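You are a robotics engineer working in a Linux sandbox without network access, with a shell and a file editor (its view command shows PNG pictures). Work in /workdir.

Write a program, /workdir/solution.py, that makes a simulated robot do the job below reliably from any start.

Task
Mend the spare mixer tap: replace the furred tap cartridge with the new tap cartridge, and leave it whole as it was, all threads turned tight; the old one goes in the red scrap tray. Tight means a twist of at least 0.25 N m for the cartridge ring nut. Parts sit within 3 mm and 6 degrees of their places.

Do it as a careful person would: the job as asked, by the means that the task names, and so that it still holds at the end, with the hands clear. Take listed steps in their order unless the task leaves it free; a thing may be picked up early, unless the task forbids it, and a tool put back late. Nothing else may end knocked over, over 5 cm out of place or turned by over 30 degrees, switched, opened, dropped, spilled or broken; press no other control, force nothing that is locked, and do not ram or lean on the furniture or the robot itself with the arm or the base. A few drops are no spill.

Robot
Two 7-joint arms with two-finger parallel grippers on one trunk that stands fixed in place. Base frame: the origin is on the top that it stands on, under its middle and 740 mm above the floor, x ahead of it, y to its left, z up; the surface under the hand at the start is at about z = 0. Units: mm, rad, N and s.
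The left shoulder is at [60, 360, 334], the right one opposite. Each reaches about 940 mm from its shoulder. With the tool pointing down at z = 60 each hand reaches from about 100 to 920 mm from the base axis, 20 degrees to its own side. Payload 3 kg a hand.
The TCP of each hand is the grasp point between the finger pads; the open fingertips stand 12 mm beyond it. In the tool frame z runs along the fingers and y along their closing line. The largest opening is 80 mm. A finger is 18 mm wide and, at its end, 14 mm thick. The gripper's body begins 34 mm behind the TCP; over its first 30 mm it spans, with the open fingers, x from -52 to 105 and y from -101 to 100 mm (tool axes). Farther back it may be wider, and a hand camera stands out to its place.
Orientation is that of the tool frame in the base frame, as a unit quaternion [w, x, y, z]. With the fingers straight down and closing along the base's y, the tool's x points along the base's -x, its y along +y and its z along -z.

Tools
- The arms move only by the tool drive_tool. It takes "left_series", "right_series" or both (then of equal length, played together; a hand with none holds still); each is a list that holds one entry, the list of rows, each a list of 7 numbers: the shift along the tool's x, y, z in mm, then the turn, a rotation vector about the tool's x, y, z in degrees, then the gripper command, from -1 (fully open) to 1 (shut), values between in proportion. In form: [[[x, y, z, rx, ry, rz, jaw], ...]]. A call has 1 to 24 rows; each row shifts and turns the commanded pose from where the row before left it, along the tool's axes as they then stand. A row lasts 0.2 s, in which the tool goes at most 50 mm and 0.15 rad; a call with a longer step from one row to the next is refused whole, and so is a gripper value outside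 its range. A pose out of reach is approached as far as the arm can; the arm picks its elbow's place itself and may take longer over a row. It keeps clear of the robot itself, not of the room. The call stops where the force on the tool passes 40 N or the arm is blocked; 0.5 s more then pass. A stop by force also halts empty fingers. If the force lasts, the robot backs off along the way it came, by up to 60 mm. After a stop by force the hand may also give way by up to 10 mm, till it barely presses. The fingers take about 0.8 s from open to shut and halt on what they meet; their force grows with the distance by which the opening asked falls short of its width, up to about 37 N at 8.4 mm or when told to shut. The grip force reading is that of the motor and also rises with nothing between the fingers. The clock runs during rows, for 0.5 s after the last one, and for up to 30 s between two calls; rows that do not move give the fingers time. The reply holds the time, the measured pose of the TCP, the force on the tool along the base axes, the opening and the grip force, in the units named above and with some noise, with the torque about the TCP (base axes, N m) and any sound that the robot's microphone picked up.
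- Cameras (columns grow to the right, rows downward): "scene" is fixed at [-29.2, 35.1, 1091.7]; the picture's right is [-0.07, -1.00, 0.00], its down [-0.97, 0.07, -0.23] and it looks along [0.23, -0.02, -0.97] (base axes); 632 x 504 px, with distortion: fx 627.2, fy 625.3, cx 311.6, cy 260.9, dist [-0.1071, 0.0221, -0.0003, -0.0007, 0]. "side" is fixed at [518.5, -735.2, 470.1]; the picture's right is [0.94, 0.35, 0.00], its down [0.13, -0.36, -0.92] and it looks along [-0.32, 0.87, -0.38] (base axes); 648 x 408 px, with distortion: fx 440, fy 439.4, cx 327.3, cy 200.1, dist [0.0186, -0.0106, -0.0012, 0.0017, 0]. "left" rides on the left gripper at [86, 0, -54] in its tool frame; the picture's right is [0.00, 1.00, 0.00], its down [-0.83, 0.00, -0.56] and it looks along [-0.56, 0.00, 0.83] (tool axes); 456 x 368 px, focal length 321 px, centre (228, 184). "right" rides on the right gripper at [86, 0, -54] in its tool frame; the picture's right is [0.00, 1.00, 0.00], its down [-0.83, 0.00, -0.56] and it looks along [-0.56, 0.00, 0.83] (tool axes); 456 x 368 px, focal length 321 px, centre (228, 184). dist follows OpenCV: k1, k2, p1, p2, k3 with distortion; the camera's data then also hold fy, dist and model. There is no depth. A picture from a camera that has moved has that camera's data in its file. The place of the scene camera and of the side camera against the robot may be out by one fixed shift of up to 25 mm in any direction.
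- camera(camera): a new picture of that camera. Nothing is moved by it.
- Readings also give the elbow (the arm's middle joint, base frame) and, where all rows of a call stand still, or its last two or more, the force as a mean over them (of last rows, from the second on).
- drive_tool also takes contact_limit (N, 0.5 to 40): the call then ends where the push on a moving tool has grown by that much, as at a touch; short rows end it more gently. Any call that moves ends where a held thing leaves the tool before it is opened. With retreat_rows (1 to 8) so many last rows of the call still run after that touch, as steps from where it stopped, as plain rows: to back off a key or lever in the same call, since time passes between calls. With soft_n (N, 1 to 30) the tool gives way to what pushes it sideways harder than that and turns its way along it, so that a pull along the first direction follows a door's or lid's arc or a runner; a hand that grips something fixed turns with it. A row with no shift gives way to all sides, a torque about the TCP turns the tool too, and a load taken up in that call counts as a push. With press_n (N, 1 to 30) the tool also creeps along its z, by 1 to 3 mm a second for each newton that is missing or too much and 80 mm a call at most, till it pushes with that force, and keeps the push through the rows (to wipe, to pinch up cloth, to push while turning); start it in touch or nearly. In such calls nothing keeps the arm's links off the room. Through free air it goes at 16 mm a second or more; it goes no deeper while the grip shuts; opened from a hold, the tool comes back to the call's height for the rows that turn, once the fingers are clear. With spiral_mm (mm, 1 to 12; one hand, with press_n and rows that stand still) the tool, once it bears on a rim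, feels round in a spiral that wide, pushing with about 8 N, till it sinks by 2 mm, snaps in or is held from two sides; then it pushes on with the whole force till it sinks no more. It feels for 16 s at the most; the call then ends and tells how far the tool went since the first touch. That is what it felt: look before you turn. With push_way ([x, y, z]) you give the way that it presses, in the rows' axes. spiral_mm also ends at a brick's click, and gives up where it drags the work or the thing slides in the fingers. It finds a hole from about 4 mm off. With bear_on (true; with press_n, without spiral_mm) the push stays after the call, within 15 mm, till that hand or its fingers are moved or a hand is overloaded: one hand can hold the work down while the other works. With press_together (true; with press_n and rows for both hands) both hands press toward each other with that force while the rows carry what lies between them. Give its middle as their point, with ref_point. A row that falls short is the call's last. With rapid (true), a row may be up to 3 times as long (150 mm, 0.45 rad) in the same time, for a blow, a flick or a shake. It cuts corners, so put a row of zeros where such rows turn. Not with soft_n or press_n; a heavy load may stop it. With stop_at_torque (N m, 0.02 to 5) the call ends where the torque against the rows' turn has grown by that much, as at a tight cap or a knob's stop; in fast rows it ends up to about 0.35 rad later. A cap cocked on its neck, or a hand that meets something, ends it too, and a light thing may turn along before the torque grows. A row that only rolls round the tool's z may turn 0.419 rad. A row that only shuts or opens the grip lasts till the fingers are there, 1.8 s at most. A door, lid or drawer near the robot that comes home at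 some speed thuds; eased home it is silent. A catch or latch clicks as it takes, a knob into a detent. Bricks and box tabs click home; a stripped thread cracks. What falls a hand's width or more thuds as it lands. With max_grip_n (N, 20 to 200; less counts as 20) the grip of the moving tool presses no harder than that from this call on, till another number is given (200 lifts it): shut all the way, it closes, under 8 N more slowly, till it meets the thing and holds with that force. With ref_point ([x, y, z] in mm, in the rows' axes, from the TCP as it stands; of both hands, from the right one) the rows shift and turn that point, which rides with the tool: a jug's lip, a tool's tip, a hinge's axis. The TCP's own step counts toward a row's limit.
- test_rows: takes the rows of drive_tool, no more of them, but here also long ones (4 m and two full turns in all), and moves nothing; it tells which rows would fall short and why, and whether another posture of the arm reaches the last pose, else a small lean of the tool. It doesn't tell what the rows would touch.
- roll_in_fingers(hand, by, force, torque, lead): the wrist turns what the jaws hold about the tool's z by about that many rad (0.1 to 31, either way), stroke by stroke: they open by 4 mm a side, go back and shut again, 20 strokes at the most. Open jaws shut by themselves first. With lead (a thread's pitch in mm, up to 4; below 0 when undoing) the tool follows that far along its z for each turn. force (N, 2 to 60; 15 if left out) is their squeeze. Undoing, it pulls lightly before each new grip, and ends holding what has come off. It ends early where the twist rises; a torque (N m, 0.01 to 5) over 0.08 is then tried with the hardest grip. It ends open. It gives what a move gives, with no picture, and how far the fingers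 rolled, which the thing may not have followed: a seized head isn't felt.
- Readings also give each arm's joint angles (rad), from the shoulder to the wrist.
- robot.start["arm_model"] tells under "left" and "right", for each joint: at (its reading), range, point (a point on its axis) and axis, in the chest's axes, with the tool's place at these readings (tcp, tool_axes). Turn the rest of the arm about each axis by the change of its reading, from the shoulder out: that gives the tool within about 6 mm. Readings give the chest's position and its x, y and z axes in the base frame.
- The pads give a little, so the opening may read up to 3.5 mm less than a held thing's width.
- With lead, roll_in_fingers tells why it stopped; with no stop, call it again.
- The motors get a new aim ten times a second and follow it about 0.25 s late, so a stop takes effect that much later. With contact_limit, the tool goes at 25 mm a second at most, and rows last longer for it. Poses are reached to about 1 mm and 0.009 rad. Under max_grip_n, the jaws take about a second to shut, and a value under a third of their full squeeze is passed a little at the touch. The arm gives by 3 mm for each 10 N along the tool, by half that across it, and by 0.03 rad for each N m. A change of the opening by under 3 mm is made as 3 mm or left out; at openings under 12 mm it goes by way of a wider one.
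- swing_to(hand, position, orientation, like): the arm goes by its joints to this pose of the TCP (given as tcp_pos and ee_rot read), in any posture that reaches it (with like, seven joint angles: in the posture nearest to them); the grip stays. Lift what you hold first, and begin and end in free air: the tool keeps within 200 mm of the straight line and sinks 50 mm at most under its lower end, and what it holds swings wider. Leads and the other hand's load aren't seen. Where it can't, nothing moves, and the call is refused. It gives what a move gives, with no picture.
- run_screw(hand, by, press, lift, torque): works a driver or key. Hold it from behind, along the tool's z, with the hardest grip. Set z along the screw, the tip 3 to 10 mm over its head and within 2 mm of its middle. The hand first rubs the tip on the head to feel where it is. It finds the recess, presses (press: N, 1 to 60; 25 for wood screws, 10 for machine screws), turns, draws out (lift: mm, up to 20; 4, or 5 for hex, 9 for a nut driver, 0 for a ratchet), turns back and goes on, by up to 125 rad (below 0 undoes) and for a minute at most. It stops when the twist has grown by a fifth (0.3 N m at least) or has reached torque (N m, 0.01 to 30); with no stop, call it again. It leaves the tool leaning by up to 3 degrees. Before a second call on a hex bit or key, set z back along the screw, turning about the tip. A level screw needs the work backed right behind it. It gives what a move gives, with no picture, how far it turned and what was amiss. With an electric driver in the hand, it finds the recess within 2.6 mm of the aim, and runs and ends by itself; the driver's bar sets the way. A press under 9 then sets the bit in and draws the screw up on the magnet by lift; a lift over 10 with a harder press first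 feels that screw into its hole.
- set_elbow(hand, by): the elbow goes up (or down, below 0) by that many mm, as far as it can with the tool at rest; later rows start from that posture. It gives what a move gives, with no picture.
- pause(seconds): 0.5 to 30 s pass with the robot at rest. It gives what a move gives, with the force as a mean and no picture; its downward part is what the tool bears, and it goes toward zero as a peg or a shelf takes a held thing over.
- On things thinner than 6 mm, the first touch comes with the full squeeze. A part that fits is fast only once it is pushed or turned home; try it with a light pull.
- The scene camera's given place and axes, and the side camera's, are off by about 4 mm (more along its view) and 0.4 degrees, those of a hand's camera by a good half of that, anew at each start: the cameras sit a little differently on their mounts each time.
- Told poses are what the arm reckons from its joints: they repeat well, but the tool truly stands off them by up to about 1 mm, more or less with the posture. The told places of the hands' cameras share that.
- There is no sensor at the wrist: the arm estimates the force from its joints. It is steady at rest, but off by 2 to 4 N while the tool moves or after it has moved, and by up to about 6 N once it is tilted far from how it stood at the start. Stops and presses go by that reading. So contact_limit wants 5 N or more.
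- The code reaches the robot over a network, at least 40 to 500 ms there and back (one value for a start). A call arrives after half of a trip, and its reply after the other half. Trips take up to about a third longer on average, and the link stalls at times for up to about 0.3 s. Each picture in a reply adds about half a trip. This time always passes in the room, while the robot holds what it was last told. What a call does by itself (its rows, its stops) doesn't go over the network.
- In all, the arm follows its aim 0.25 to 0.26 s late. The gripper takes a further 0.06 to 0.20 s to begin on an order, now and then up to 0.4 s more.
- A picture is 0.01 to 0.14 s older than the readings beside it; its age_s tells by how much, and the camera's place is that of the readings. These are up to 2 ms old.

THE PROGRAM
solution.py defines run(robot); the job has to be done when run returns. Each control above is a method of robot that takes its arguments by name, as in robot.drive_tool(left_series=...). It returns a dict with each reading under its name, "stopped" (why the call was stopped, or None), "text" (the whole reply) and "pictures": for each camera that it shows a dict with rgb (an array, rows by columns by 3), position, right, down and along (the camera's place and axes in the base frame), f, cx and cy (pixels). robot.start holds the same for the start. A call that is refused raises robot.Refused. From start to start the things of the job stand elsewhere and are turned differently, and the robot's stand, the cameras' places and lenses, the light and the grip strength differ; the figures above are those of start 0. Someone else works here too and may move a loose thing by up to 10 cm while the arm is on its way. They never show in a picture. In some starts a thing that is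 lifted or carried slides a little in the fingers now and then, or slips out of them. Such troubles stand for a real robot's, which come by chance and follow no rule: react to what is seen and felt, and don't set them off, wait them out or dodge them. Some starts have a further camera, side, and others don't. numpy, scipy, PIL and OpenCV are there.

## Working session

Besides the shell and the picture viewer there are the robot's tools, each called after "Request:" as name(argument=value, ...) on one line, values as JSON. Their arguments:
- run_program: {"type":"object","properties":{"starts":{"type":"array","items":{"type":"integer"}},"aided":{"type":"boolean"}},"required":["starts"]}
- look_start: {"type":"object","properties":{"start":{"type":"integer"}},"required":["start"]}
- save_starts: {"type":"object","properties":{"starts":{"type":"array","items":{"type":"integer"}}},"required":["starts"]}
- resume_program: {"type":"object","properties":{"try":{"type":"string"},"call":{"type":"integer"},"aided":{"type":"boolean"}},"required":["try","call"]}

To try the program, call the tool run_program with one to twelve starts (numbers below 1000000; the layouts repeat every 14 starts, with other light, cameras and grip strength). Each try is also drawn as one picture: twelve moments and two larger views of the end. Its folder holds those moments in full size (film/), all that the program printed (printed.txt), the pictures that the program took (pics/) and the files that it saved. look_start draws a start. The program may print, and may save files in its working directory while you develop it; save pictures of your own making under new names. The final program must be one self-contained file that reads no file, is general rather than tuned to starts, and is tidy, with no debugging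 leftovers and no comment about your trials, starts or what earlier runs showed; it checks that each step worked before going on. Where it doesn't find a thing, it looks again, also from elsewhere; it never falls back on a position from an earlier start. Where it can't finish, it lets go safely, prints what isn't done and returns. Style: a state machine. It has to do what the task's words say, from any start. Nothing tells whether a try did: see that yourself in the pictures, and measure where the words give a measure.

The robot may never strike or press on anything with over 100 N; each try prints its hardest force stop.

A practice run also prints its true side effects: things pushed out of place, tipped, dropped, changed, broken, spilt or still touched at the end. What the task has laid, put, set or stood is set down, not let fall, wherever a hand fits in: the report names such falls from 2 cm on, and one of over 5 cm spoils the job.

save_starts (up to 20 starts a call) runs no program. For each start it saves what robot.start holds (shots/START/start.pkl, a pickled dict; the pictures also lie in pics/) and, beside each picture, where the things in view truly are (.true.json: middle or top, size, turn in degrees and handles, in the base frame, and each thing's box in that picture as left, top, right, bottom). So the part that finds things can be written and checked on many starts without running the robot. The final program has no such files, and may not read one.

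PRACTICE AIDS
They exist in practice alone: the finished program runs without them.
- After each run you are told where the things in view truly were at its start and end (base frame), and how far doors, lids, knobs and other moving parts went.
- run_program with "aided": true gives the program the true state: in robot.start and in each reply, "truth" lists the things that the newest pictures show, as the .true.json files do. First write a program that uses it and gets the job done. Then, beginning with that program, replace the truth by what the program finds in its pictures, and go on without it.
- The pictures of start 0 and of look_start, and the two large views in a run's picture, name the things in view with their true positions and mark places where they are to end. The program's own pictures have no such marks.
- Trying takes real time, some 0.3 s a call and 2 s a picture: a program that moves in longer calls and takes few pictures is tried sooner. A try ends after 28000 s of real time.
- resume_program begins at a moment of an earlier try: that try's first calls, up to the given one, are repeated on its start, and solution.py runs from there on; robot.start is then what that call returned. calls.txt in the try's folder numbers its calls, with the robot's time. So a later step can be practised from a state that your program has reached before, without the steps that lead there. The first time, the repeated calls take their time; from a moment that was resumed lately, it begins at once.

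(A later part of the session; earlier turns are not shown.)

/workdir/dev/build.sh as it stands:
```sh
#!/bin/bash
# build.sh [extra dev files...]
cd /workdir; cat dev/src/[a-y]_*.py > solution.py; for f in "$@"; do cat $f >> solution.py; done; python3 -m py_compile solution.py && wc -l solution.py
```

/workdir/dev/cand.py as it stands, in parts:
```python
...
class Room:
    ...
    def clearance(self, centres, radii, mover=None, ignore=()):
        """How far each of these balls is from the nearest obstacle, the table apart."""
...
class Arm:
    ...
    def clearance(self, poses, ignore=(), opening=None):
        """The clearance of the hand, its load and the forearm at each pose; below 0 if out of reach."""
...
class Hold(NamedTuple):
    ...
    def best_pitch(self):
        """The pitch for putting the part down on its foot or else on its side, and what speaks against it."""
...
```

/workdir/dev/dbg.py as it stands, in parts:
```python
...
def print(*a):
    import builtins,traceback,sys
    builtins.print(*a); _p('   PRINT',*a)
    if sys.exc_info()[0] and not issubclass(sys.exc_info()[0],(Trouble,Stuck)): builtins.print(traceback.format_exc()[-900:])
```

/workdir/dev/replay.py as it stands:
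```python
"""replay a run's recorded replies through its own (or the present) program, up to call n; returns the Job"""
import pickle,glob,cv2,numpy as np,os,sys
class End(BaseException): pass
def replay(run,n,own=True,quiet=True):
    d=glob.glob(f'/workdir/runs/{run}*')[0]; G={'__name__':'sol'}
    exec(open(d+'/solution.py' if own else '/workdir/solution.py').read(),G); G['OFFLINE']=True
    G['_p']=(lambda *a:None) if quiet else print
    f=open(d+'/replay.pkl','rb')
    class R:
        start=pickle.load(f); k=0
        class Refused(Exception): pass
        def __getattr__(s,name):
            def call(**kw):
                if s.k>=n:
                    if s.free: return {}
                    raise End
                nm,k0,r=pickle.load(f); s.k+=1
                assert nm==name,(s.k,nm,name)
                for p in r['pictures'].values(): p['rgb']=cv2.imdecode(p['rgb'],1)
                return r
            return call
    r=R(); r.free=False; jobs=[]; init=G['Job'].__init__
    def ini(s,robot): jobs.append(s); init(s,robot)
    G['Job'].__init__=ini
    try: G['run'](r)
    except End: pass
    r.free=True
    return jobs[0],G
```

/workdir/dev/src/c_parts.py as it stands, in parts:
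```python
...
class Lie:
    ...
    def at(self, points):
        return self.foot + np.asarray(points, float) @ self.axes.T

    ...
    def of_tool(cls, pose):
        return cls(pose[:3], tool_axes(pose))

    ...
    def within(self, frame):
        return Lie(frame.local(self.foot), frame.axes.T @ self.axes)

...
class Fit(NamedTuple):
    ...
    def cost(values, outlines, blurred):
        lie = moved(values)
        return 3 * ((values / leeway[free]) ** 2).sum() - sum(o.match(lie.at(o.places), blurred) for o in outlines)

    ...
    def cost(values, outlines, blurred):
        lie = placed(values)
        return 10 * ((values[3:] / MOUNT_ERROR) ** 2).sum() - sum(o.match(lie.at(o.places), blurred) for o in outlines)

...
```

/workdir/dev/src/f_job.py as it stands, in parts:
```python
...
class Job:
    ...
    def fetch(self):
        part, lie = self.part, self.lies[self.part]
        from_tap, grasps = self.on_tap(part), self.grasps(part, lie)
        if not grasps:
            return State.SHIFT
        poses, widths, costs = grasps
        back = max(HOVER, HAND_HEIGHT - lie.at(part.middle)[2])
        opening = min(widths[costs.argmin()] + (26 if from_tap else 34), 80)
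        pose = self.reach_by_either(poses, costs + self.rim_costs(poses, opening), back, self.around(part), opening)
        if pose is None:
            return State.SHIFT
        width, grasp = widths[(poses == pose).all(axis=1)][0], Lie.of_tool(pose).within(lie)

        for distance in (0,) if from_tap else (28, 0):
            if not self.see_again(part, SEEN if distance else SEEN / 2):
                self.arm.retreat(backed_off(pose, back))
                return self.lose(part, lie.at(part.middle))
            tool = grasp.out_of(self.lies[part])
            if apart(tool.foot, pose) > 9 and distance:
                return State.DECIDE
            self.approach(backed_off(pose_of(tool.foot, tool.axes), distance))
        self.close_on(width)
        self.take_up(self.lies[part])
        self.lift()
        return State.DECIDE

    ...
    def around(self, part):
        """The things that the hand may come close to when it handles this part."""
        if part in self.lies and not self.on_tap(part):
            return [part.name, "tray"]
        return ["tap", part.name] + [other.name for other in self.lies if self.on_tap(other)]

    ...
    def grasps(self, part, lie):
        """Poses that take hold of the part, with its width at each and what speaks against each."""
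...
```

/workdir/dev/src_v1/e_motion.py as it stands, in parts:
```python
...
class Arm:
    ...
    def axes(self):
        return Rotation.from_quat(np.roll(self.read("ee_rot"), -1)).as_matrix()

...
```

```bash
cd /workdir; grep -v "test short" runs/124_start407/dbg.txt | sed -n '/FETCH new/,$p' | cut -c1-170 | tail -120; cat > solution.py <<'E'
def run(robot):
    print("\n".join(l for l in robot.start["text"].split("\n") if not l.startswith(("right", "chest"))))
E
```

```text
  271 drive l t415 [546.2 342.   16.6] 4.2 21.9 F[0.6 1.1 1.2] Mz-0.07 o23.0 g31 q3 -0.5  
  272 drive l t416 [530.  341.6  56.9] 4.2 21.9 F[ 1.7  0.6 -0.1] Mz-0.27 o23.0 g32 q3 -0.6  
  273 pic left ['lift', 'fetch'] 
    273 see_held  [ 48.7   0.4 -20.4] up 111.9 share 0.08
273 t416 MOUNT new cartridge left
273 t416 PARK new cartridge left
  274 set_e l t420 [530.1 341.7  56.8] 4.2 21.9 F[2.2 0.9 0. ] Mz-0.29 o23.0 g31 q3 -0.5  
  276 drive l t429 [530.1 341.5 113. ] 4.4 21.9 F[2.  0.2 1.2] Mz-0.13 o23.0 g32 q3 -0.5  
  277 drive l t433 [279.6 608.6 113.7] 119.7 24.0 F[1.1 1.2 0.9] Mz-0.08 o22.6 g31 q3 -1.7  
  278 drive l t434 [280.1 609.1  58.3] 119.7 24.0 F[1.  0.7 0.5] Mz0.11 o22.6 g31 q3 -1.1  
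  279 set_e l t436 [279.8 609.2  58.3] 119.7 24.0 F[0.6 0.3 0.3] Mz0.1 o22.6 g31 q3 -1.2  ['left hand out of reach, approached as far as the arm can: row 1']
  280 drive l t437 [279.4 608.   58.1] 120.2 23.8 F[0.4 0.1 0.6] Mz0.12 o22.6 g31 q3 -1.2  
  281 pic left ['touch_down', 'park'] 
    281 see_held  [ 48.7   0.4 -20.4] up 111.9 share 0.18
  282 drive l t442 [278.8 608.6  17.6] 120.3 23.5 F[-0.4  1.2  5.2] Mz0.0 o22.6 g31 q3 -0.9  
  283 drive l t443 [278.7 608.4  17.6] 120.3 23.5 F[0.1 0.3 1.1] Mz0.01 o23.0 g19 q3 -0.9  
  284 drive l t445 [278.7 608.4  17.5] 120.3 23.5 F[0.1 0.2 0.9] Mz0.0 o48.8 g0 q3 -0.9  
  285 drive l t446 [285.6 595.8  48.4] 120.3 24.0 F[ 2.3  0.5 -0.7] Mz0.02 o48.8 g0 q3 -1.1  
  286 drive l t448 [286.4 595.6 105.3] 120.3 24.0 F[1.9 0.7 0. ] Mz-0.02 o48.8 g0 q3 -1.7  
  287 drive l t449 [285.9 597.1 105.4] 120.2 23.5 F[0.6 2.  0.9] Mz0.02 o48.8 g0 q3 -1.7  
   PRINT Looking for the new cartridge.
287 t449 SEARCH new cartridge left
  288 drive l t450 [285.9 597.  105.3] 120.2 23.5 F[0.7 2.  1. ] Mz0.04 o80.0 g0 q3 -1.7  
  289 set_e l t452 [285.9 597.1 105.3] 120.2 23.5 F[0.4 2.4 0.9] Mz0.19 o80.0 g0 q3 -1.8  ['left hand out of reach, approached as far as the arm can: row 1']
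  291 drive l t454 [305.6 543.3 183.1] 104.5 -15.0 F[1.7 0.8 0.9] Mz-0.29 o80.0 g0 q3 -2.7  
  292 set_e l t455 [305.4 543.6 183. ] 104.7 -15.0 F[1.9 0.4 0.6] Mz-0.29 o80.0 g0 q3 -2.7  
  293 pic left ['look_at', 'search'] 
    293 guesses  [([303.0, 566.0, 17.0], 90), ([130.0, 572.0, 17.0], 90)] share 0.13
  294 drive l t458 [305.4 543.6 183. ] 104.7 -15.0 F[2.  0.3 0.6] Mz-0.28 o80.0 g0 q3 -2.7  
  295 set_e l t459 [305.4 543.6 182.9] 104.7 -15.0 F[ 2.4 -0.3  0.4] Mz-0.32 o80.0 g0 q3 -2.7  
  297 drive l t461 [305.  542.8 273. ] 104.7 -14.8 F[ 2.  -0.3  0.3] Mz-0.32 o80.0 g0 q3 -2.6  
  298 drive l t465 [315.4 576.2 272. ] -15.3 -29.8 F[1.9 0.8 0.4] Mz0.04 o80.0 g0 q3 -2.4  
  299 drive l t467 [314.8 575.8 104.1] -15.1 -29.8 F[ 2.7 -0.3  0.9] Mz0.13 o80.0 g0 q3 -2.3  
  300 pic left ['look_at', 'confirm'] 
    300 confirm  new cartridge [302.5 566.4  17.3] h-129 t90 share 0.54
300 t467 FETCH new cartridge left
  301 drive l t472 [314.7 575.8 104.2] -15.1 -29.8 F[ 2.7 -0.2  0.8] Mz0.12 o69.0 g0 q3 -2.3  
  303 drive l t474 [314.1 575.5 305.3] -15.2 -29.9 F[2.7 0.3 0.7] Mz-0.15 o69.0 g0 q3 -2.5  
  304 drive l t479 [301.3 568.6 305.2] 119.8 12.2 F[ 1.  -1.1  0.2] Mz0.06 o69.0 g0 q3 -2.2  
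  305 drive l t480 [301.8 568.5 103.1] 119.6 12.2 F[0.2 0.3 0.8] Mz0.0 o69.0 g0 q3 -1.5  
  306 set_e l t483 [301.8 568.3 103. ] 119.7 12.1 F[2.  0.6 1. ] Mz0.06 o69.0 g0 q3 -2.2  
  307 pic left ['see_again', 'g'] 
    307 see_again True new cartridge [302.7 566.1  17.3] h-129 t90 share 0.50
  308 drive l t487 [295.7 578.8  44.4] 119.7 12.1 F[2.2 1.1 1.4] Mz0.16 o69.0 g0 q3 -0.9  
  309 pic left ['see_again', 'g'] 
    309 see_again True new cartridge [303.  566.4  17.3] h-126 t90 share 0.39
  310 drive l t489 [291.8 583.8  16.9] 122.5 12.0 F[1.8 0.5 0.1] Mz-0.01 o69.0 g0 q3 -0.7  
  311 drive l t492 [291.8 583.7  16.9] 122.5 12.0 F[1.6 0.6 0.2] Mz-0.02 o33.5 g32 q3 -0.7  
  312 drive l t494 [296.  576.2  56.8] 122.5 12.0 F[ 2.1  0.  -0.8] Mz-0.02 o33.5 g32 q3 -1.0  
  313 pic left ['lift', 'fetch'] 
    313 see_held  [19.9  0.6 -3.1] up 97.0 share 0.44
313 t494 MOUNT new cartridge left
313 t494 PARK new cartridge left
  315 drive l t498 [296.4 576.4  81.8] 122.5 12.0 F[ 1.1  1.3 -1.1] Mz-0.06 o33.5 g31 q3 -1.6  
  316 drive l t500 [501.2 639.5  81.7] 60.0 9.9 F[0.7 0.8 0.3] Mz-0.06 o33.5 g32 q3 -0.2  
  317 drive l t501 [501.8 639.3  57.2] 60.1 10.0 F[ 0.5  0.8 -1.1] Mz-0.06 o33.5 g32 q3 -0.2  
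  318 pic left ['touch_down', 'park'] 
    318 see_held  [20.3  1.6 -3.4] up 97.6 share 0.17
  319 drive l t506 [502.1 640.3  16.6] 60.1 10.2 F[1.  0.3 4.8] Mz0.08 o33.5 g32 q3 -0.2  
  320 drive l t508 [502.1 640.4  16.6] 60.1 10.0 F[2.  0.6 0.8] Mz0.14 o33.5 g20 q3 -0.2  
  321 drive l t509 [502.1 640.5  16.6] 60.1 10.0 F[1.9 0.7 0.6] Mz0.17 o59.7 g0 q3 -0.2  
  322 drive l t510 [498.4 634.7  48.2] 60.1 10.0 F[1.3 1.  0.2] Mz-0.11 o59.7 g0 q3 -0.2  
  323 drive l t512 [499.1 635.6 104.6] 60.1 10.0 F[1.4 1.4 0.8] Mz-0.13 o59.7 g0 q3 -0.3  
   PRINT Looking for the new cartridge.
323 t512 SEARCH new cartridge left
  324 drive l t513 [499.1 635.6 104.5] 60.1 10.0 F[1.2 1.3 0.8] Mz-0.12 o80.0 g0 q3 -0.3  
  326 drive l t516 [444.9 584.1 167.4] 44.7 -0.6 F[ 1.4  0.8 -0.7] Mz-0.05 o80.0 g0 q3 -0.2  
  327 drive l t518 [443.7 583.5 167.5] 45.2 0.1 F[1.3 0.5 0.2] Mz-0.02 o80.0 g0 q3 -0.2  
  328 pic left ['look_at', 'search'] 
    328 guesses  [([488.0, 621.0, 17.0], 90)] share 0.43
  329 drive l t520 [443.7 583.5 167.6] 45.2 0.1 F[1.3 0.5 0.2] Mz-0.01 o80.0 g0 q3 -0.2  
  331 drive l t524 [502.3 615.8 105.1] -75.3 -30.1 F[0.2 2.5 0.9] Mz0.06 o80.0 g0 q3 -0.2  
  332 drive l t525 [504.1 615.4 105.3] -74.7 -30.0 F[-0.3  1.5  1.4] Mz0.03 o80.0 g0 q3 -0.2  
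  333 pic left ['look_at', 'confirm'] 
    333 confirm   share 0.40
  335 drive l t530 [423.1 570.5 430.3] 30.5 0.3 F[ 2.9 -0.7  0.1] Mz-0.23 o80.0 g0 q3 -0.1  
  336 swing l t531 [423.5 570.3 430.3] 30.3 0.1 F[ 2.5 -1.   1.1] Mz-0.06 o80.0 g0 q3 0.0  
  337 pic scene ['places_to_search', 'search'] 
  338 drive l t532 [423.7 570.  430.2] 30.3 0.2 F[ 2.6 -1.1  1.1] Mz-0.05 o80.0 g0 q3 0.0  
  340 drive l t535 [452.6 581.8 167. ] 45.0 -0.1 F[ 1.1 -0.7  0.1] Mz0.02 o80.0 g0 q3 0.0  
  341 pic left ['look_at', 'search'] 
    341 guesses  [([489.0, 621.0, 17.0], 90)] share 0.47
  342 drive l t537 [452.7 581.9 167.3] 45.0 0.0 F[ 1.2 -0.7  0.1] Mz0.04 o80.0 g0 q3 0.0  
  344 drive l t541 [504.  615.5 104.3] -75.2 -30.1 F[-0.8  0.1  0. ] Mz-0.1 o80.0 g0 q3 -0.0  
  345 pic left ['look_at', 'confirm'] 
    345 confirm  new cartridge [489.6 622.7  17.3] h-223 t90 share 0.42
345 t541 FETCH new cartridge left
  346 drive l t546 [504.  615.5 104.5] -75.0 -30.0 F[-0.8  0.2  0.1] Mz-0.07 o68.6 g0 q3 -0.0  
  348 drive l t548 [497.8 635.6  96.5] -121.5 -25.0 F[0.7 1.6 1.3] Mz0.04 o68.6 g0 q3 -0.1  
  349 pic left ['see_again', 'g'] 
    349 see_again True new cartridge [490.5 623.   17.3] h-223 t90 share 0.42
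  350 drive l t552 [512.4 658.5  42.6] -121.8 -25.0 F[1.  0.6 0.7] Mz0.08 o68.6 g0 q3 -0.1  
  351 pic left ['see_again', 'g'] 
    351 see_again True new cartridge [490.7 623.5  17.3] h-223 t90 share 0.51
  352 drive l t554 [517.7 668.1  17.3] -121.3 -25.0 F[2.  1.1 1.4] Mz0.07 o68.6 g0 q3 -0.1  
  353 drive l t557 [518.  669.1  17.3] -121.3 -25.0 F[1.6 1.1 1.8] Mz-0.01 o23.0 g32 q3 -0.1  
  354 drive l t559 [508.3 652.4  56.9] -121.3 -25.0 F[1.7 0.5 0.2] Mz0.11 o23.0 g32 q3 -0.1  
  355 pic left ['lift', 'fetch'] 
    355 see_held  [-51.   -1.8 -21.2] up -115.9 share 0.31
355 t559 MOUNT new cartridge left
355 t559 PARK new cartridge left
  357 drive l t565 [508.3 603.4  57. ] -151.1 -25.0 F[ 1.3  0.9 -2. ] Mz-0.09 o23.0 g32 q3 0.1  
    357 make_room True  
  358 set_e l t566 [508.7 603.1  57. ] -151.0 -25.1 F[ 0.6  0.9 -1.8] Mz-0.15 o23.0 g32 q3 0.1  
    358 make_room False  
   PRINT Giving up: there is no room for the new cartridge.
358 t566 GIVE_UP new cartridge left
   PRINT Not done: the new cartridge is not fitted; the ring nut is not fitted; the lever is not fitted
358 t566 PARK new cartridge left
  359 set_e l t569 [508.7 603.1  56.9] -151.0 -25.0 F[ 0.6  0.9 -1.9] Mz-0.15 o23.0 g32 q3 0.1  
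    359 make_room False  
  360 drive l t574 [508.4 603.6  17.3] -151.5 -25.1 F[1.5 1.1 0.9] Mz0.0 o23.0 g33 q3 0.2 stopped in row 14 (left hand): the force on the tool changed 
  361 drive l t575 [508.4 603.6  17.3] -151.5 -25.1 F[1.6 1.2 0.8] Mz-0.01 o23.0 g19 q3 0.2  
  362 drive l t577 [508.4 603.6  17.3] -151.5 -25.1 F[1.7 1.1 0.7] Mz-0.01 o49.1 g0 q3 0.2  
  363 drive l t578 [495.3 595.8  49.3] -151.5 -25.1 F[1.9 0.4 2.2] Mz-0.12 o49.1 g0 q3 0.2  
  364 drive l t579 [495.9 596.  105.4] -151.6 -25.1 F[ 0.9 -0.1  0.7] Mz0.01 o49.1 g0 q3 -0.2  
  365 set_e l t580 [495.7 596.1 105.1] -151.5 -25.1 F[ 0.9 -0.1  0.8] Mz0.01 o49.1 g0 q3 -0.2  ['left hand out of reach, approached as far as the arm can: row 1']
  367 drive l t586 [423.6 570.  430.6] 30.4 0.0 F[ 1.3 -0.3  0.5] Mz-0.26 o49.1 g0 q3 0.2  
  368 swing l t588 [423.7 569.3 429.6] 30.1 -0.1 F[ 1.2 -0.1  0.3] Mz-0.18 o49.1 g0 q3 0.0  
PEAK MB 388 (-1, -1)
```

View /workdir/runs/124_start407/film.png

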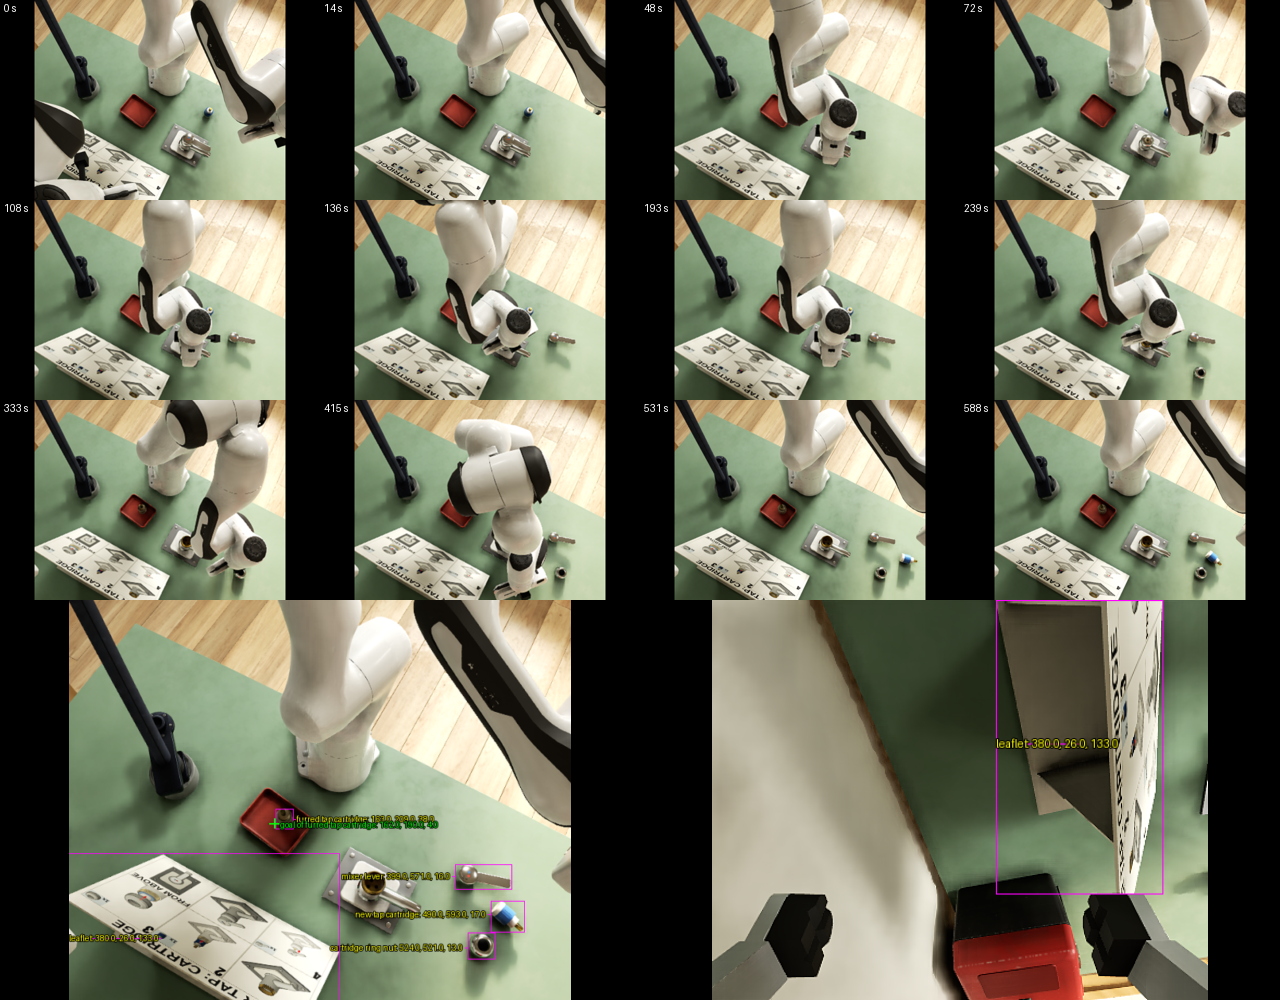

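Request:
resume_program(try="108_start365", call=339)

```text
start 365: the program ran to its end; ended at 485 s after 0 calls; force stops 0; side effects: mixer nut is still touched; picture: runs/125_start365/film.png
truly, at the start (base frame, mm): new tap cartridge middle [250.0, 476.0, 34.0], turned -90.0 degrees; cartridge ring nut middle [354.0, 339.0, 96.0], turned 135.0 degrees; mixer lever middle [377.0, 363.0, 129.0], turned 135.0 degrees; scrap dish top [162.0, 190.0, 4.0], turned 37.0 degrees; leaflet middle [380.0, 26.0, 133.0], turned -134.0 degrees
truly, at the end (base frame, mm): new tap cartridge middle [375.0, 551.0, 17.0], turned -86.0 degrees; cartridge ring nut middle [356.0, 341.0, 108.0], turned -54.0 degrees; mixer lever middle [520.0, 530.0, 16.0], turned 110.0 degrees; furred tap cartridge middle [167.0, 210.0, 38.0], turned 39.0 degrees; scrap dish top [162.0, 190.0, 4.0], turned 37.0 degrees; red scrap tray middle [162.0, 190.0, 13.0], turned 37.0 degrees; leaflet middle [380.0, 26.0, 133.0], turned -134.0 degrees
t: 485.0
left_tcp_pos: [354.8, 341.2, 107.1]
left_ee_rot: [0.002, -0.009, 1.0, -0.001]
left_wrist_force: [0.5, 1.1, 0.2]
left_ft_torque: [-0.12, 0.21, 0.05]
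left_opening: 48.8
left_gripper_force: 29.5
left_joint angles: [-0.487, -0.225, 0.709, 3.032, 0.496, 0.314, -0.248]
left_elbow: [77.1, 307.8, 655.8]
left joints allow a turn about the tool's z of: [3.316, -2.793]
stops so far: 1, the hardest at 40 N
stopped in row 13 (left hand): the force on the tool changed by as much as was asked; the commanded pose now lies on the row's line, as far along as the tool got
```

```bash
cd /workdir && dev/build.sh && grep -n "FETCH new\|PARK new\|RESCUE\|SHIFT" runs/124_start407/dbg.txt; sed -n 200,237p dev/src/c_parts.py; cat > dev/t407.py <<'E'
import sys; sys.path.insert(0,'dev')
from replay import *
np.set_printoptions(precision=1,suppress=True,linewidth=200)
for n in map(int,sys.argv[1:]):
    job,G=replay('124_start407',n)
    part=G['NEW']; lie=job.lies[part]; arm=job.arm
    print('---',n,lie.foot,'axis',G['bearing'](lie.axes[:,2]),'tilt',lie.tilt)
    poses,widths,costs=job.grasps(part,lie)
    back=max(65,105-lie.at(part.middle)[2])
    ac=arm.cost(poses,back,job.around(part),69.)
    room=np.min([arm.clearance(G['backed_off'](poses,d),job.around(part),69.) for d in (0,back/2,back)],axis=0)
    for i in np.argsort(costs):
        h=G['Hold'](part,lie.within(G['Lie'].of_tool(poses[i])))
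        print(poses[i],widths[i],'cost %.0f arm %.0f room %.0f up %.0f'%(costs[i],ac[i],room[i],h.upright_pitch),np.array(h.best_pitch()))
E
python3 dev/t407.py 300 345
```

```text
2028 solution.py
173:179 t271 FETCH new cartridge left
180:185 t281 FETCH new cartridge left
196:197 t299 PARK new cartridge left
212:211 t321 FETCH new cartridge left
242:235 t357 FETCH new cartridge left
276:262 t398 FETCH new cartridge left
291:273 t416 PARK new cartridge left
321:300 t467 FETCH new cartridge left
338:313 t494 PARK new cartridge left
372:345 t541 FETCH new cartridge left
386:355 t559 PARK new cartridge left
394:358 t566 PARK new cartridge left
        return Lie.standing(lie.foot[:2] + values[:2], 0.0, lie.heading + values[2])

    def cost(values, outlines, blurred):
        lie = placed(values)
        return 10 * ((values[3:] / MOUNT_ERROR) ** 2).sum() - sum(o.match(lie.at(o.places), blurred) for o in outlines)

    values, _ = polish(np.zeros(9), lambda x: [Outline(solids, placed(x), view) for view in views], cost)
    return placed(values), values[3:]


# ------------------------------------------------------------------------------------- parts

class Part:
    """A round part. Its heights count from its foot."""

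    def __init__(self, name, solids, seat, grips, balls, tipping, falls):
        self.name, self.solids = name, solids
        self.seat = seat                            # the height of its foot when it is home in the tap
        self.grips = grips                          # heights at which the TCP may hold it, with its width there
        self.grip, self.width = grips[0]
        self.balls = np.array(balls, float)         # x, y, z, radius: they enclose it
        self.tipping = tipping                      # the tilt up to which it falls back on its foot
        self.falls = falls                          # how else it may rest: roll, dip, headings worth trying
        self.middle = self.balls[0, :3]
        self.skin = np.vstack([solid.places for solid in solids])
        self.halfway = UP * self.skin[:, 2].max() / 2      # the middle of its whole height

    def lowest(self, lie):
        return lie.at(self.skin)[:, 2].min()

    def rests(self, place, z):
        """The ways in which it may rest at a place, on a level surface at height z."""
        for roll, dip, headings in [(0, 0, 48 if len(self.solids) > 1 else 1)] + self.falls:
            for heading in np.arange(headings) * 360 / headings:
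                lie = Lie((0, 0, 0), Rotation.from_euler("xyz", [roll, dip, heading], degrees=True).as_matrix())
                yield Lie(point(place - lie.at(self.middle), z - self.lowest(lie)), lie.axes)


fetch: the part has slipped
Looking for the new cartridge.
mount: the part has slipped
Looking for the new cartridge.
Looking for the new cartridge.
--- 300 [302.5 566.4  17.3] axis 119.76807452047873 tilt 90.0
[292.6 583.7  22.3 299.8  36. ] 35.0 cost 30 arm inf room -74 up -54 [-54.   0.]
[292.6 583.7  17.3 119.8 -50. ] 35.0 cost 38 arm inf room -76 up 40 [36.5  3.9]
[292.6 583.7  17.3 299.8  30. ] 35.0 cost 40 arm inf room -74 up -60 [-56.1   5. ]
[276.3 612.2  17.3 299.8  22. ] 24.0 cost 42 arm inf room -74 up -68 [-68.   0.]
[276.3 612.2  17.3 119.8 -50. ] 24.0 cost 42 arm inf room -78 up 40 [40.  0.]
[276.3 612.2  17.3 299.8  12. ] 24.0 cost 42 arm inf room -54 up -78 [-78.   0.]
[276.3 612.2  22.3 299.8  36. ] 24.0 cost 42 arm inf room -76 up -54 [-54.   0.]
[276.3 612.2  17.3 299.8  30. ] 24.0 cost 42 arm inf room -74 up -60 [-60.   0.]
[276.3 612.2  17.3 299.8   0. ] 24.0 cost 48 arm inf room -26 up -90 [-88.    2.9]
[276.3 612.2  17.3 119.8 -35. ] 24.0 cost 52 arm inf room -76 up 55 [50.  5.]
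[292.6 583.7  17.3 299.8  22. ] 35.0 cost 54 arm inf room -54 up -68 [-56.2  11.8]
[277.5 610.   17.3 299.8  30. ] 24.0 cost 54 arm inf room -74 up -60 [-60.   0.]
[277.5 610.   17.3 299.8  12. ] 24.0 cost 54 arm inf room -54 up -78 [-78.   0.]
[277.5 610.   22.3 299.8  36. ] 24.0 cost 54 arm inf room -76 up -54 [-54.   0.]
[277.5 610.   17.3 299.8  22. ] 24.0 cost 54 arm inf room -74 up -68 [-68.   0.]
[277.5 610.   17.3 119.8 -35. ] 24.0 cost 64 arm inf room -76 up 55 [50.  5.]
[292.6 583.7  17.3 119.8 -35. ] 35.0 cost 64 arm inf room -74 up 55 [38.  17.2]
[277.5 610.   17.3 299.8   0. ] 24.0 cost 65 arm inf room -23 up -90 [-86.1   5.5]
[276.3 612.2  17.3 299.8 -12. ] 24.0 cost 68 arm inf room -22 up -102 [-89.  13.]
[292.6 583.7  17.3 299.8  12. ] 35.0 cost 71 arm inf room -45 up -78 [-57.7  20.3]
[276.3 612.2  17.3 119.8 -25. ] 24.0 cost 72 arm inf room -74 up 65 [50. 15.]
[292.6 583.7  17.3 119.8 -25. ] 35.0 cost 84 arm inf room -69 up 65 [38. 27.]
[277.5 610.   17.3 119.8 -25. ] 24.0 cost 84 arm inf room -74 up 65 [50. 15.]
[277.5 610.   17.3 299.8 -12. ] 24.0 cost 85 arm inf room -22 up -102 [-87.   15.4]
[276.3 612.2  17.3 299.8 -25. ] 24.0 cost 94 arm inf room -22 up -115 [-89.   26.1]
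[292.6 583.7  17.3 299.8   0. ] 35.0 cost 96 arm inf room -22 up -90 [-62.6  33.2]
[277.5 610.   17.3 299.8 -25. ] 24.0 cost 113 arm inf room -22 up -115 [-89.   29.5]
[292.6 583.7  17.3 299.8 -12. ] 35.0 cost 135 arm inf room -22 up -102 [-75.2  52.5]
[292.6 583.7  17.3 299.8 -25. ] 35.0 cost 169 arm inf room -14 up -115 [-87.   69.6]
[292.6 583.7  17.3 119.8  30. ] 35.0 cost 205 arm 49 room 8 up 120 [32.6 87.4]
[292.6 583.7  17.3 299.8 -35. ] 35.0 cost 205 arm inf room -104 up -125 [-37.6  87.4]
[292.6 583.7  17.3 119.8   0. ] 35.0 cost 206 arm 26 room 9 up 90 [ 2.2 87.8]
[292.6 583.7  17.3 119.8  12. ] 35.0 cost 206 arm 16 room 18 up 102 [14.1 87.9]
[292.6 583.7  17.3 119.8  22. ] 35.0 cost 206 arm 20 room 13 up 112 [23.9 88.1]
[292.6 583.7  17.3 299.8 -50. ] 35.0 cost 207 arm inf room -128 up -140 [-51.4  88.6]
[292.6 583.7  22.3 119.8  36. ] 35.0 cost 208 arm inf room -105 up 126 [37. 89.]
[276.3 612.2  17.3 119.8  30. ] 24.0 cost 217 arm 50 room 11 up 120 [32.6 87.4]
[276.3 612.2  17.3 119.8   0. ] 24.0 cost 218 arm inf room -23 up 90 [ 2.2 87.8]
[276.3 612.2  17.3 119.8  12. ] 24.0 cost 218 arm inf room -3 up 102 [14.1 87.9]
[276.3 612.2  22.3 119.8  36. ] 24.0 cost 218 arm inf room -114 up 126 [38. 88.]
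[276.3 612.2  17.3 119.8  22. ] 24.0 cost 218 arm 36 room 4 up 112 [23.9 88.1]
[277.5 610.   17.3 119.8   0. ] 24.0 cost 230 arm inf room -21 up 90 [ 2.2 87.8]
[277.5 610.   17.3 119.8  12. ] 24.0 cost 230 arm inf room -1 up 102 [14.1 87.9]
[277.5 610.   17.3 119.8  22. ] 24.0 cost 230 arm 32 room 6 up 112 [23.9 88.1]
[277.5 610.   22.3 119.8  36. ] 24.0 cost 230 arm inf room -113 up 126 [38.  88.2]
[292.6 583.7  17.3 119.8 -12. ] 35.0 cost 430 arm inf room -45 up 78 [  0. 200.]
[276.3 612.2  17.3 119.8 -12. ] 24.0 cost 442 arm inf room -54 up 78 [  0. 200.]
[277.5 610.   17.3 119.8 -12. ] 24.0 cost 454 arm inf room -54 up 78 [  0. 200.]
fetch: the part has slipped
Looking for the new cartridge.
mount: the part has slipped
Looking for the new cartridge.
Looking for the new cartridge.
Looking for the new cartridge.
--- 345 [489.6 622.7  17.3] axis 58.79558821745709 tilt 90.0
[500.  639.8  22.3 238.8  36. ] 35.0 cost 30 arm inf room -54 up -54 [-54.   0.]
[500.  639.8  17.3  58.8 -50. ] 35.0 cost 38 arm inf room -69 up 40 [36.5  3.9]
[500.  639.8  17.3 238.8  30. ] 35.0 cost 40 arm inf room -54 up -60 [-56.1   5. ]
[517.  667.8  17.3 238.8  22. ] 24.0 cost 42 arm inf room -54 up -68 [-68.   0.]
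[517.  667.8  17.3  58.8 -50. ] 24.0 cost 42 arm inf room -104 up 40 [40.  0.]
[517.  667.8  17.3 238.8  12. ] 24.0 cost 42 arm inf room -54 up -78 [-78.   0.]
[517.  667.8  22.3 238.8  36. ] 24.0 cost 42 arm inf room -56 up -54 [-54.   0.]
[517.  667.8  17.3 238.8  30. ] 24.0 cost 42 arm inf room -55 up -60 [-60.   0.]
[517.  667.8  17.3 238.8   0. ] 24.0 cost 48 arm inf room -21 up -90 [-88.    2.9]
[517.  667.8  17.3  58.8 -35. ] 24.0 cost 52 arm inf room -56 up 55 [50.  5.]
[500.  639.8  17.3 238.8  22. ] 35.0 cost 54 arm inf room -54 up -68 [-56.2  11.8]
[515.7 665.7  17.3 238.8  30. ] 24.0 cost 54 arm inf room -55 up -60 [-60.   0.]
[515.7 665.7  17.3 238.8  12. ] 24.0 cost 54 arm inf room -53 up -78 [-78.   0.]
[515.7 665.7  22.3 238.8  36. ] 24.0 cost 54 arm inf room -56 up -54 [-54.   0.]
[515.7 665.7  17.3 238.8  22. ] 24.0 cost 54 arm inf room -54 up -68 [-68.   0.]
[515.7 665.7  17.3  58.8 -35. ] 24.0 cost 64 arm inf room -56 up 55 [50.  5.]
[500.  639.8  17.3  58.8 -35. ] 35.0 cost 64 arm inf room -54 up 55 [38.  17.2]
[515.7 665.7  17.3 238.8   0. ] 24.0 cost 65 arm inf room -20 up -90 [-86.1   5.5]
[517.  667.8  17.3 238.8 -12. ] 24.0 cost 68 arm inf room -5 up -102 [-89.  13.]
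[500.  639.8  17.3 238.8  12. ] 35.0 cost 71 arm inf room -24 up -78 [-57.7  20.3]
[517.  667.8  17.3  58.8 -25. ] 24.0 cost 72 arm inf room -54 up 65 [50. 15.]
[500.  639.8  17.3  58.8 -25. ] 35.0 cost 84 arm inf room -54 up 65 [38. 27.]
[515.7 665.7  17.3  58.8 -25. ] 24.0 cost 84 arm inf room -54 up 65 [50. 15.]
[515.7 665.7  17.3 238.8 -12. ] 24.0 cost 85 arm inf room -3 up -102 [-87.   15.4]
[517.  667.8  17.3 238.8 -25. ] 24.0 cost 94 arm 23 room 17 up -115 [-89.   26.1]
[500.  639.8  17.3 238.8   0. ] 35.0 cost 96 arm 38 room 3 up -90 [-62.6  33.2]
[515.7 665.7  17.3 238.8 -25. ] 24.0 cost 113 arm 22 room 19 up -115 [-89.   29.5]
[500.  639.8  17.3 238.8 -12. ] 35.0 cost 135 arm 22 room 14 up -102 [-75.2  52.5]
[500.  639.8  17.3 238.8 -25. ] 35.0 cost 169 arm inf room 0 up -115 [-87.   69.6]
[500.  639.8  17.3  58.8  30. ] 35.0 cost 205 arm 43 room 8 up 120 [32.6 87.4]
[500.  639.8  17.3 238.8 -35. ] 35.0 cost 205 arm inf room -101 up -125 [-37.6  87.4]
[500.  639.8  17.3  58.8   0. ] 35.0 cost 206 arm 7 room 28 up 90 [ 2.2 87.8]
[500.  639.8  17.3  58.8  12. ] 35.0 cost 206 arm 11 room 21 up 102 [14.1 87.9]
[500.  639.8  17.3  58.8  22. ] 35.0 cost 206 arm 15 room 16 up 112 [23.9 88.1]
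[500.  639.8  17.3 238.8 -50. ] 35.0 cost 207 arm inf room -137 up -140 [-51.4  88.6]
[500.  639.8  22.3  58.8  36. ] 35.0 cost 208 arm inf room -102 up 126 [37. 89.]
[517.  667.8  17.3  58.8  30. ] 24.0 cost 217 arm 34 room 12 up 120 [32.6 87.4]
[517.  667.8  17.3  58.8   0. ] 24.0 cost 218 arm inf room -3 up 90 [ 2.2 87.8]
[517.  667.8  17.3  58.8  12. ] 24.0 cost 218 arm 11 room 21 up 102 [14.1 87.9]
[517.  667.8  22.3  58.8  36. ] 24.0 cost 218 arm 56 room 6 up 126 [38. 88.]
[517.  667.8  17.3  58.8  22. ] 24.0 cost 218 arm 12 room 18 up 112 [23.9 88.1]
[515.7 665.7  17.3  58.8   0. ] 24.0 cost 230 arm inf room -0 up 90 [ 2.2 87.8]
[515.7 665.7  17.3  58.8  12. ] 24.0 cost 230 arm 11 room 21 up 102 [14.1 87.9]
[515.7 665.7  17.3  58.8  22. ] 24.0 cost 230 arm 12 room 18 up 112 [23.9 88.1]
[515.7 665.7  22.3  58.8  36. ] 24.0 cost 230 arm 56 room 6 up 126 [38.  88.2]
[500.  639.8  17.3  58.8 -12. ] 35.0 cost 430 arm inf room -24 up 78 [  0. 200.]
[517.  667.8  17.3  58.8 -12. ] 24.0 cost 442 arm inf room -54 up 78 [  0. 200.]
[515.7 665.7  17.3  58.8 -12. ] 24.0 cost 454 arm inf room -53 up 78 [  0. 200.]
```

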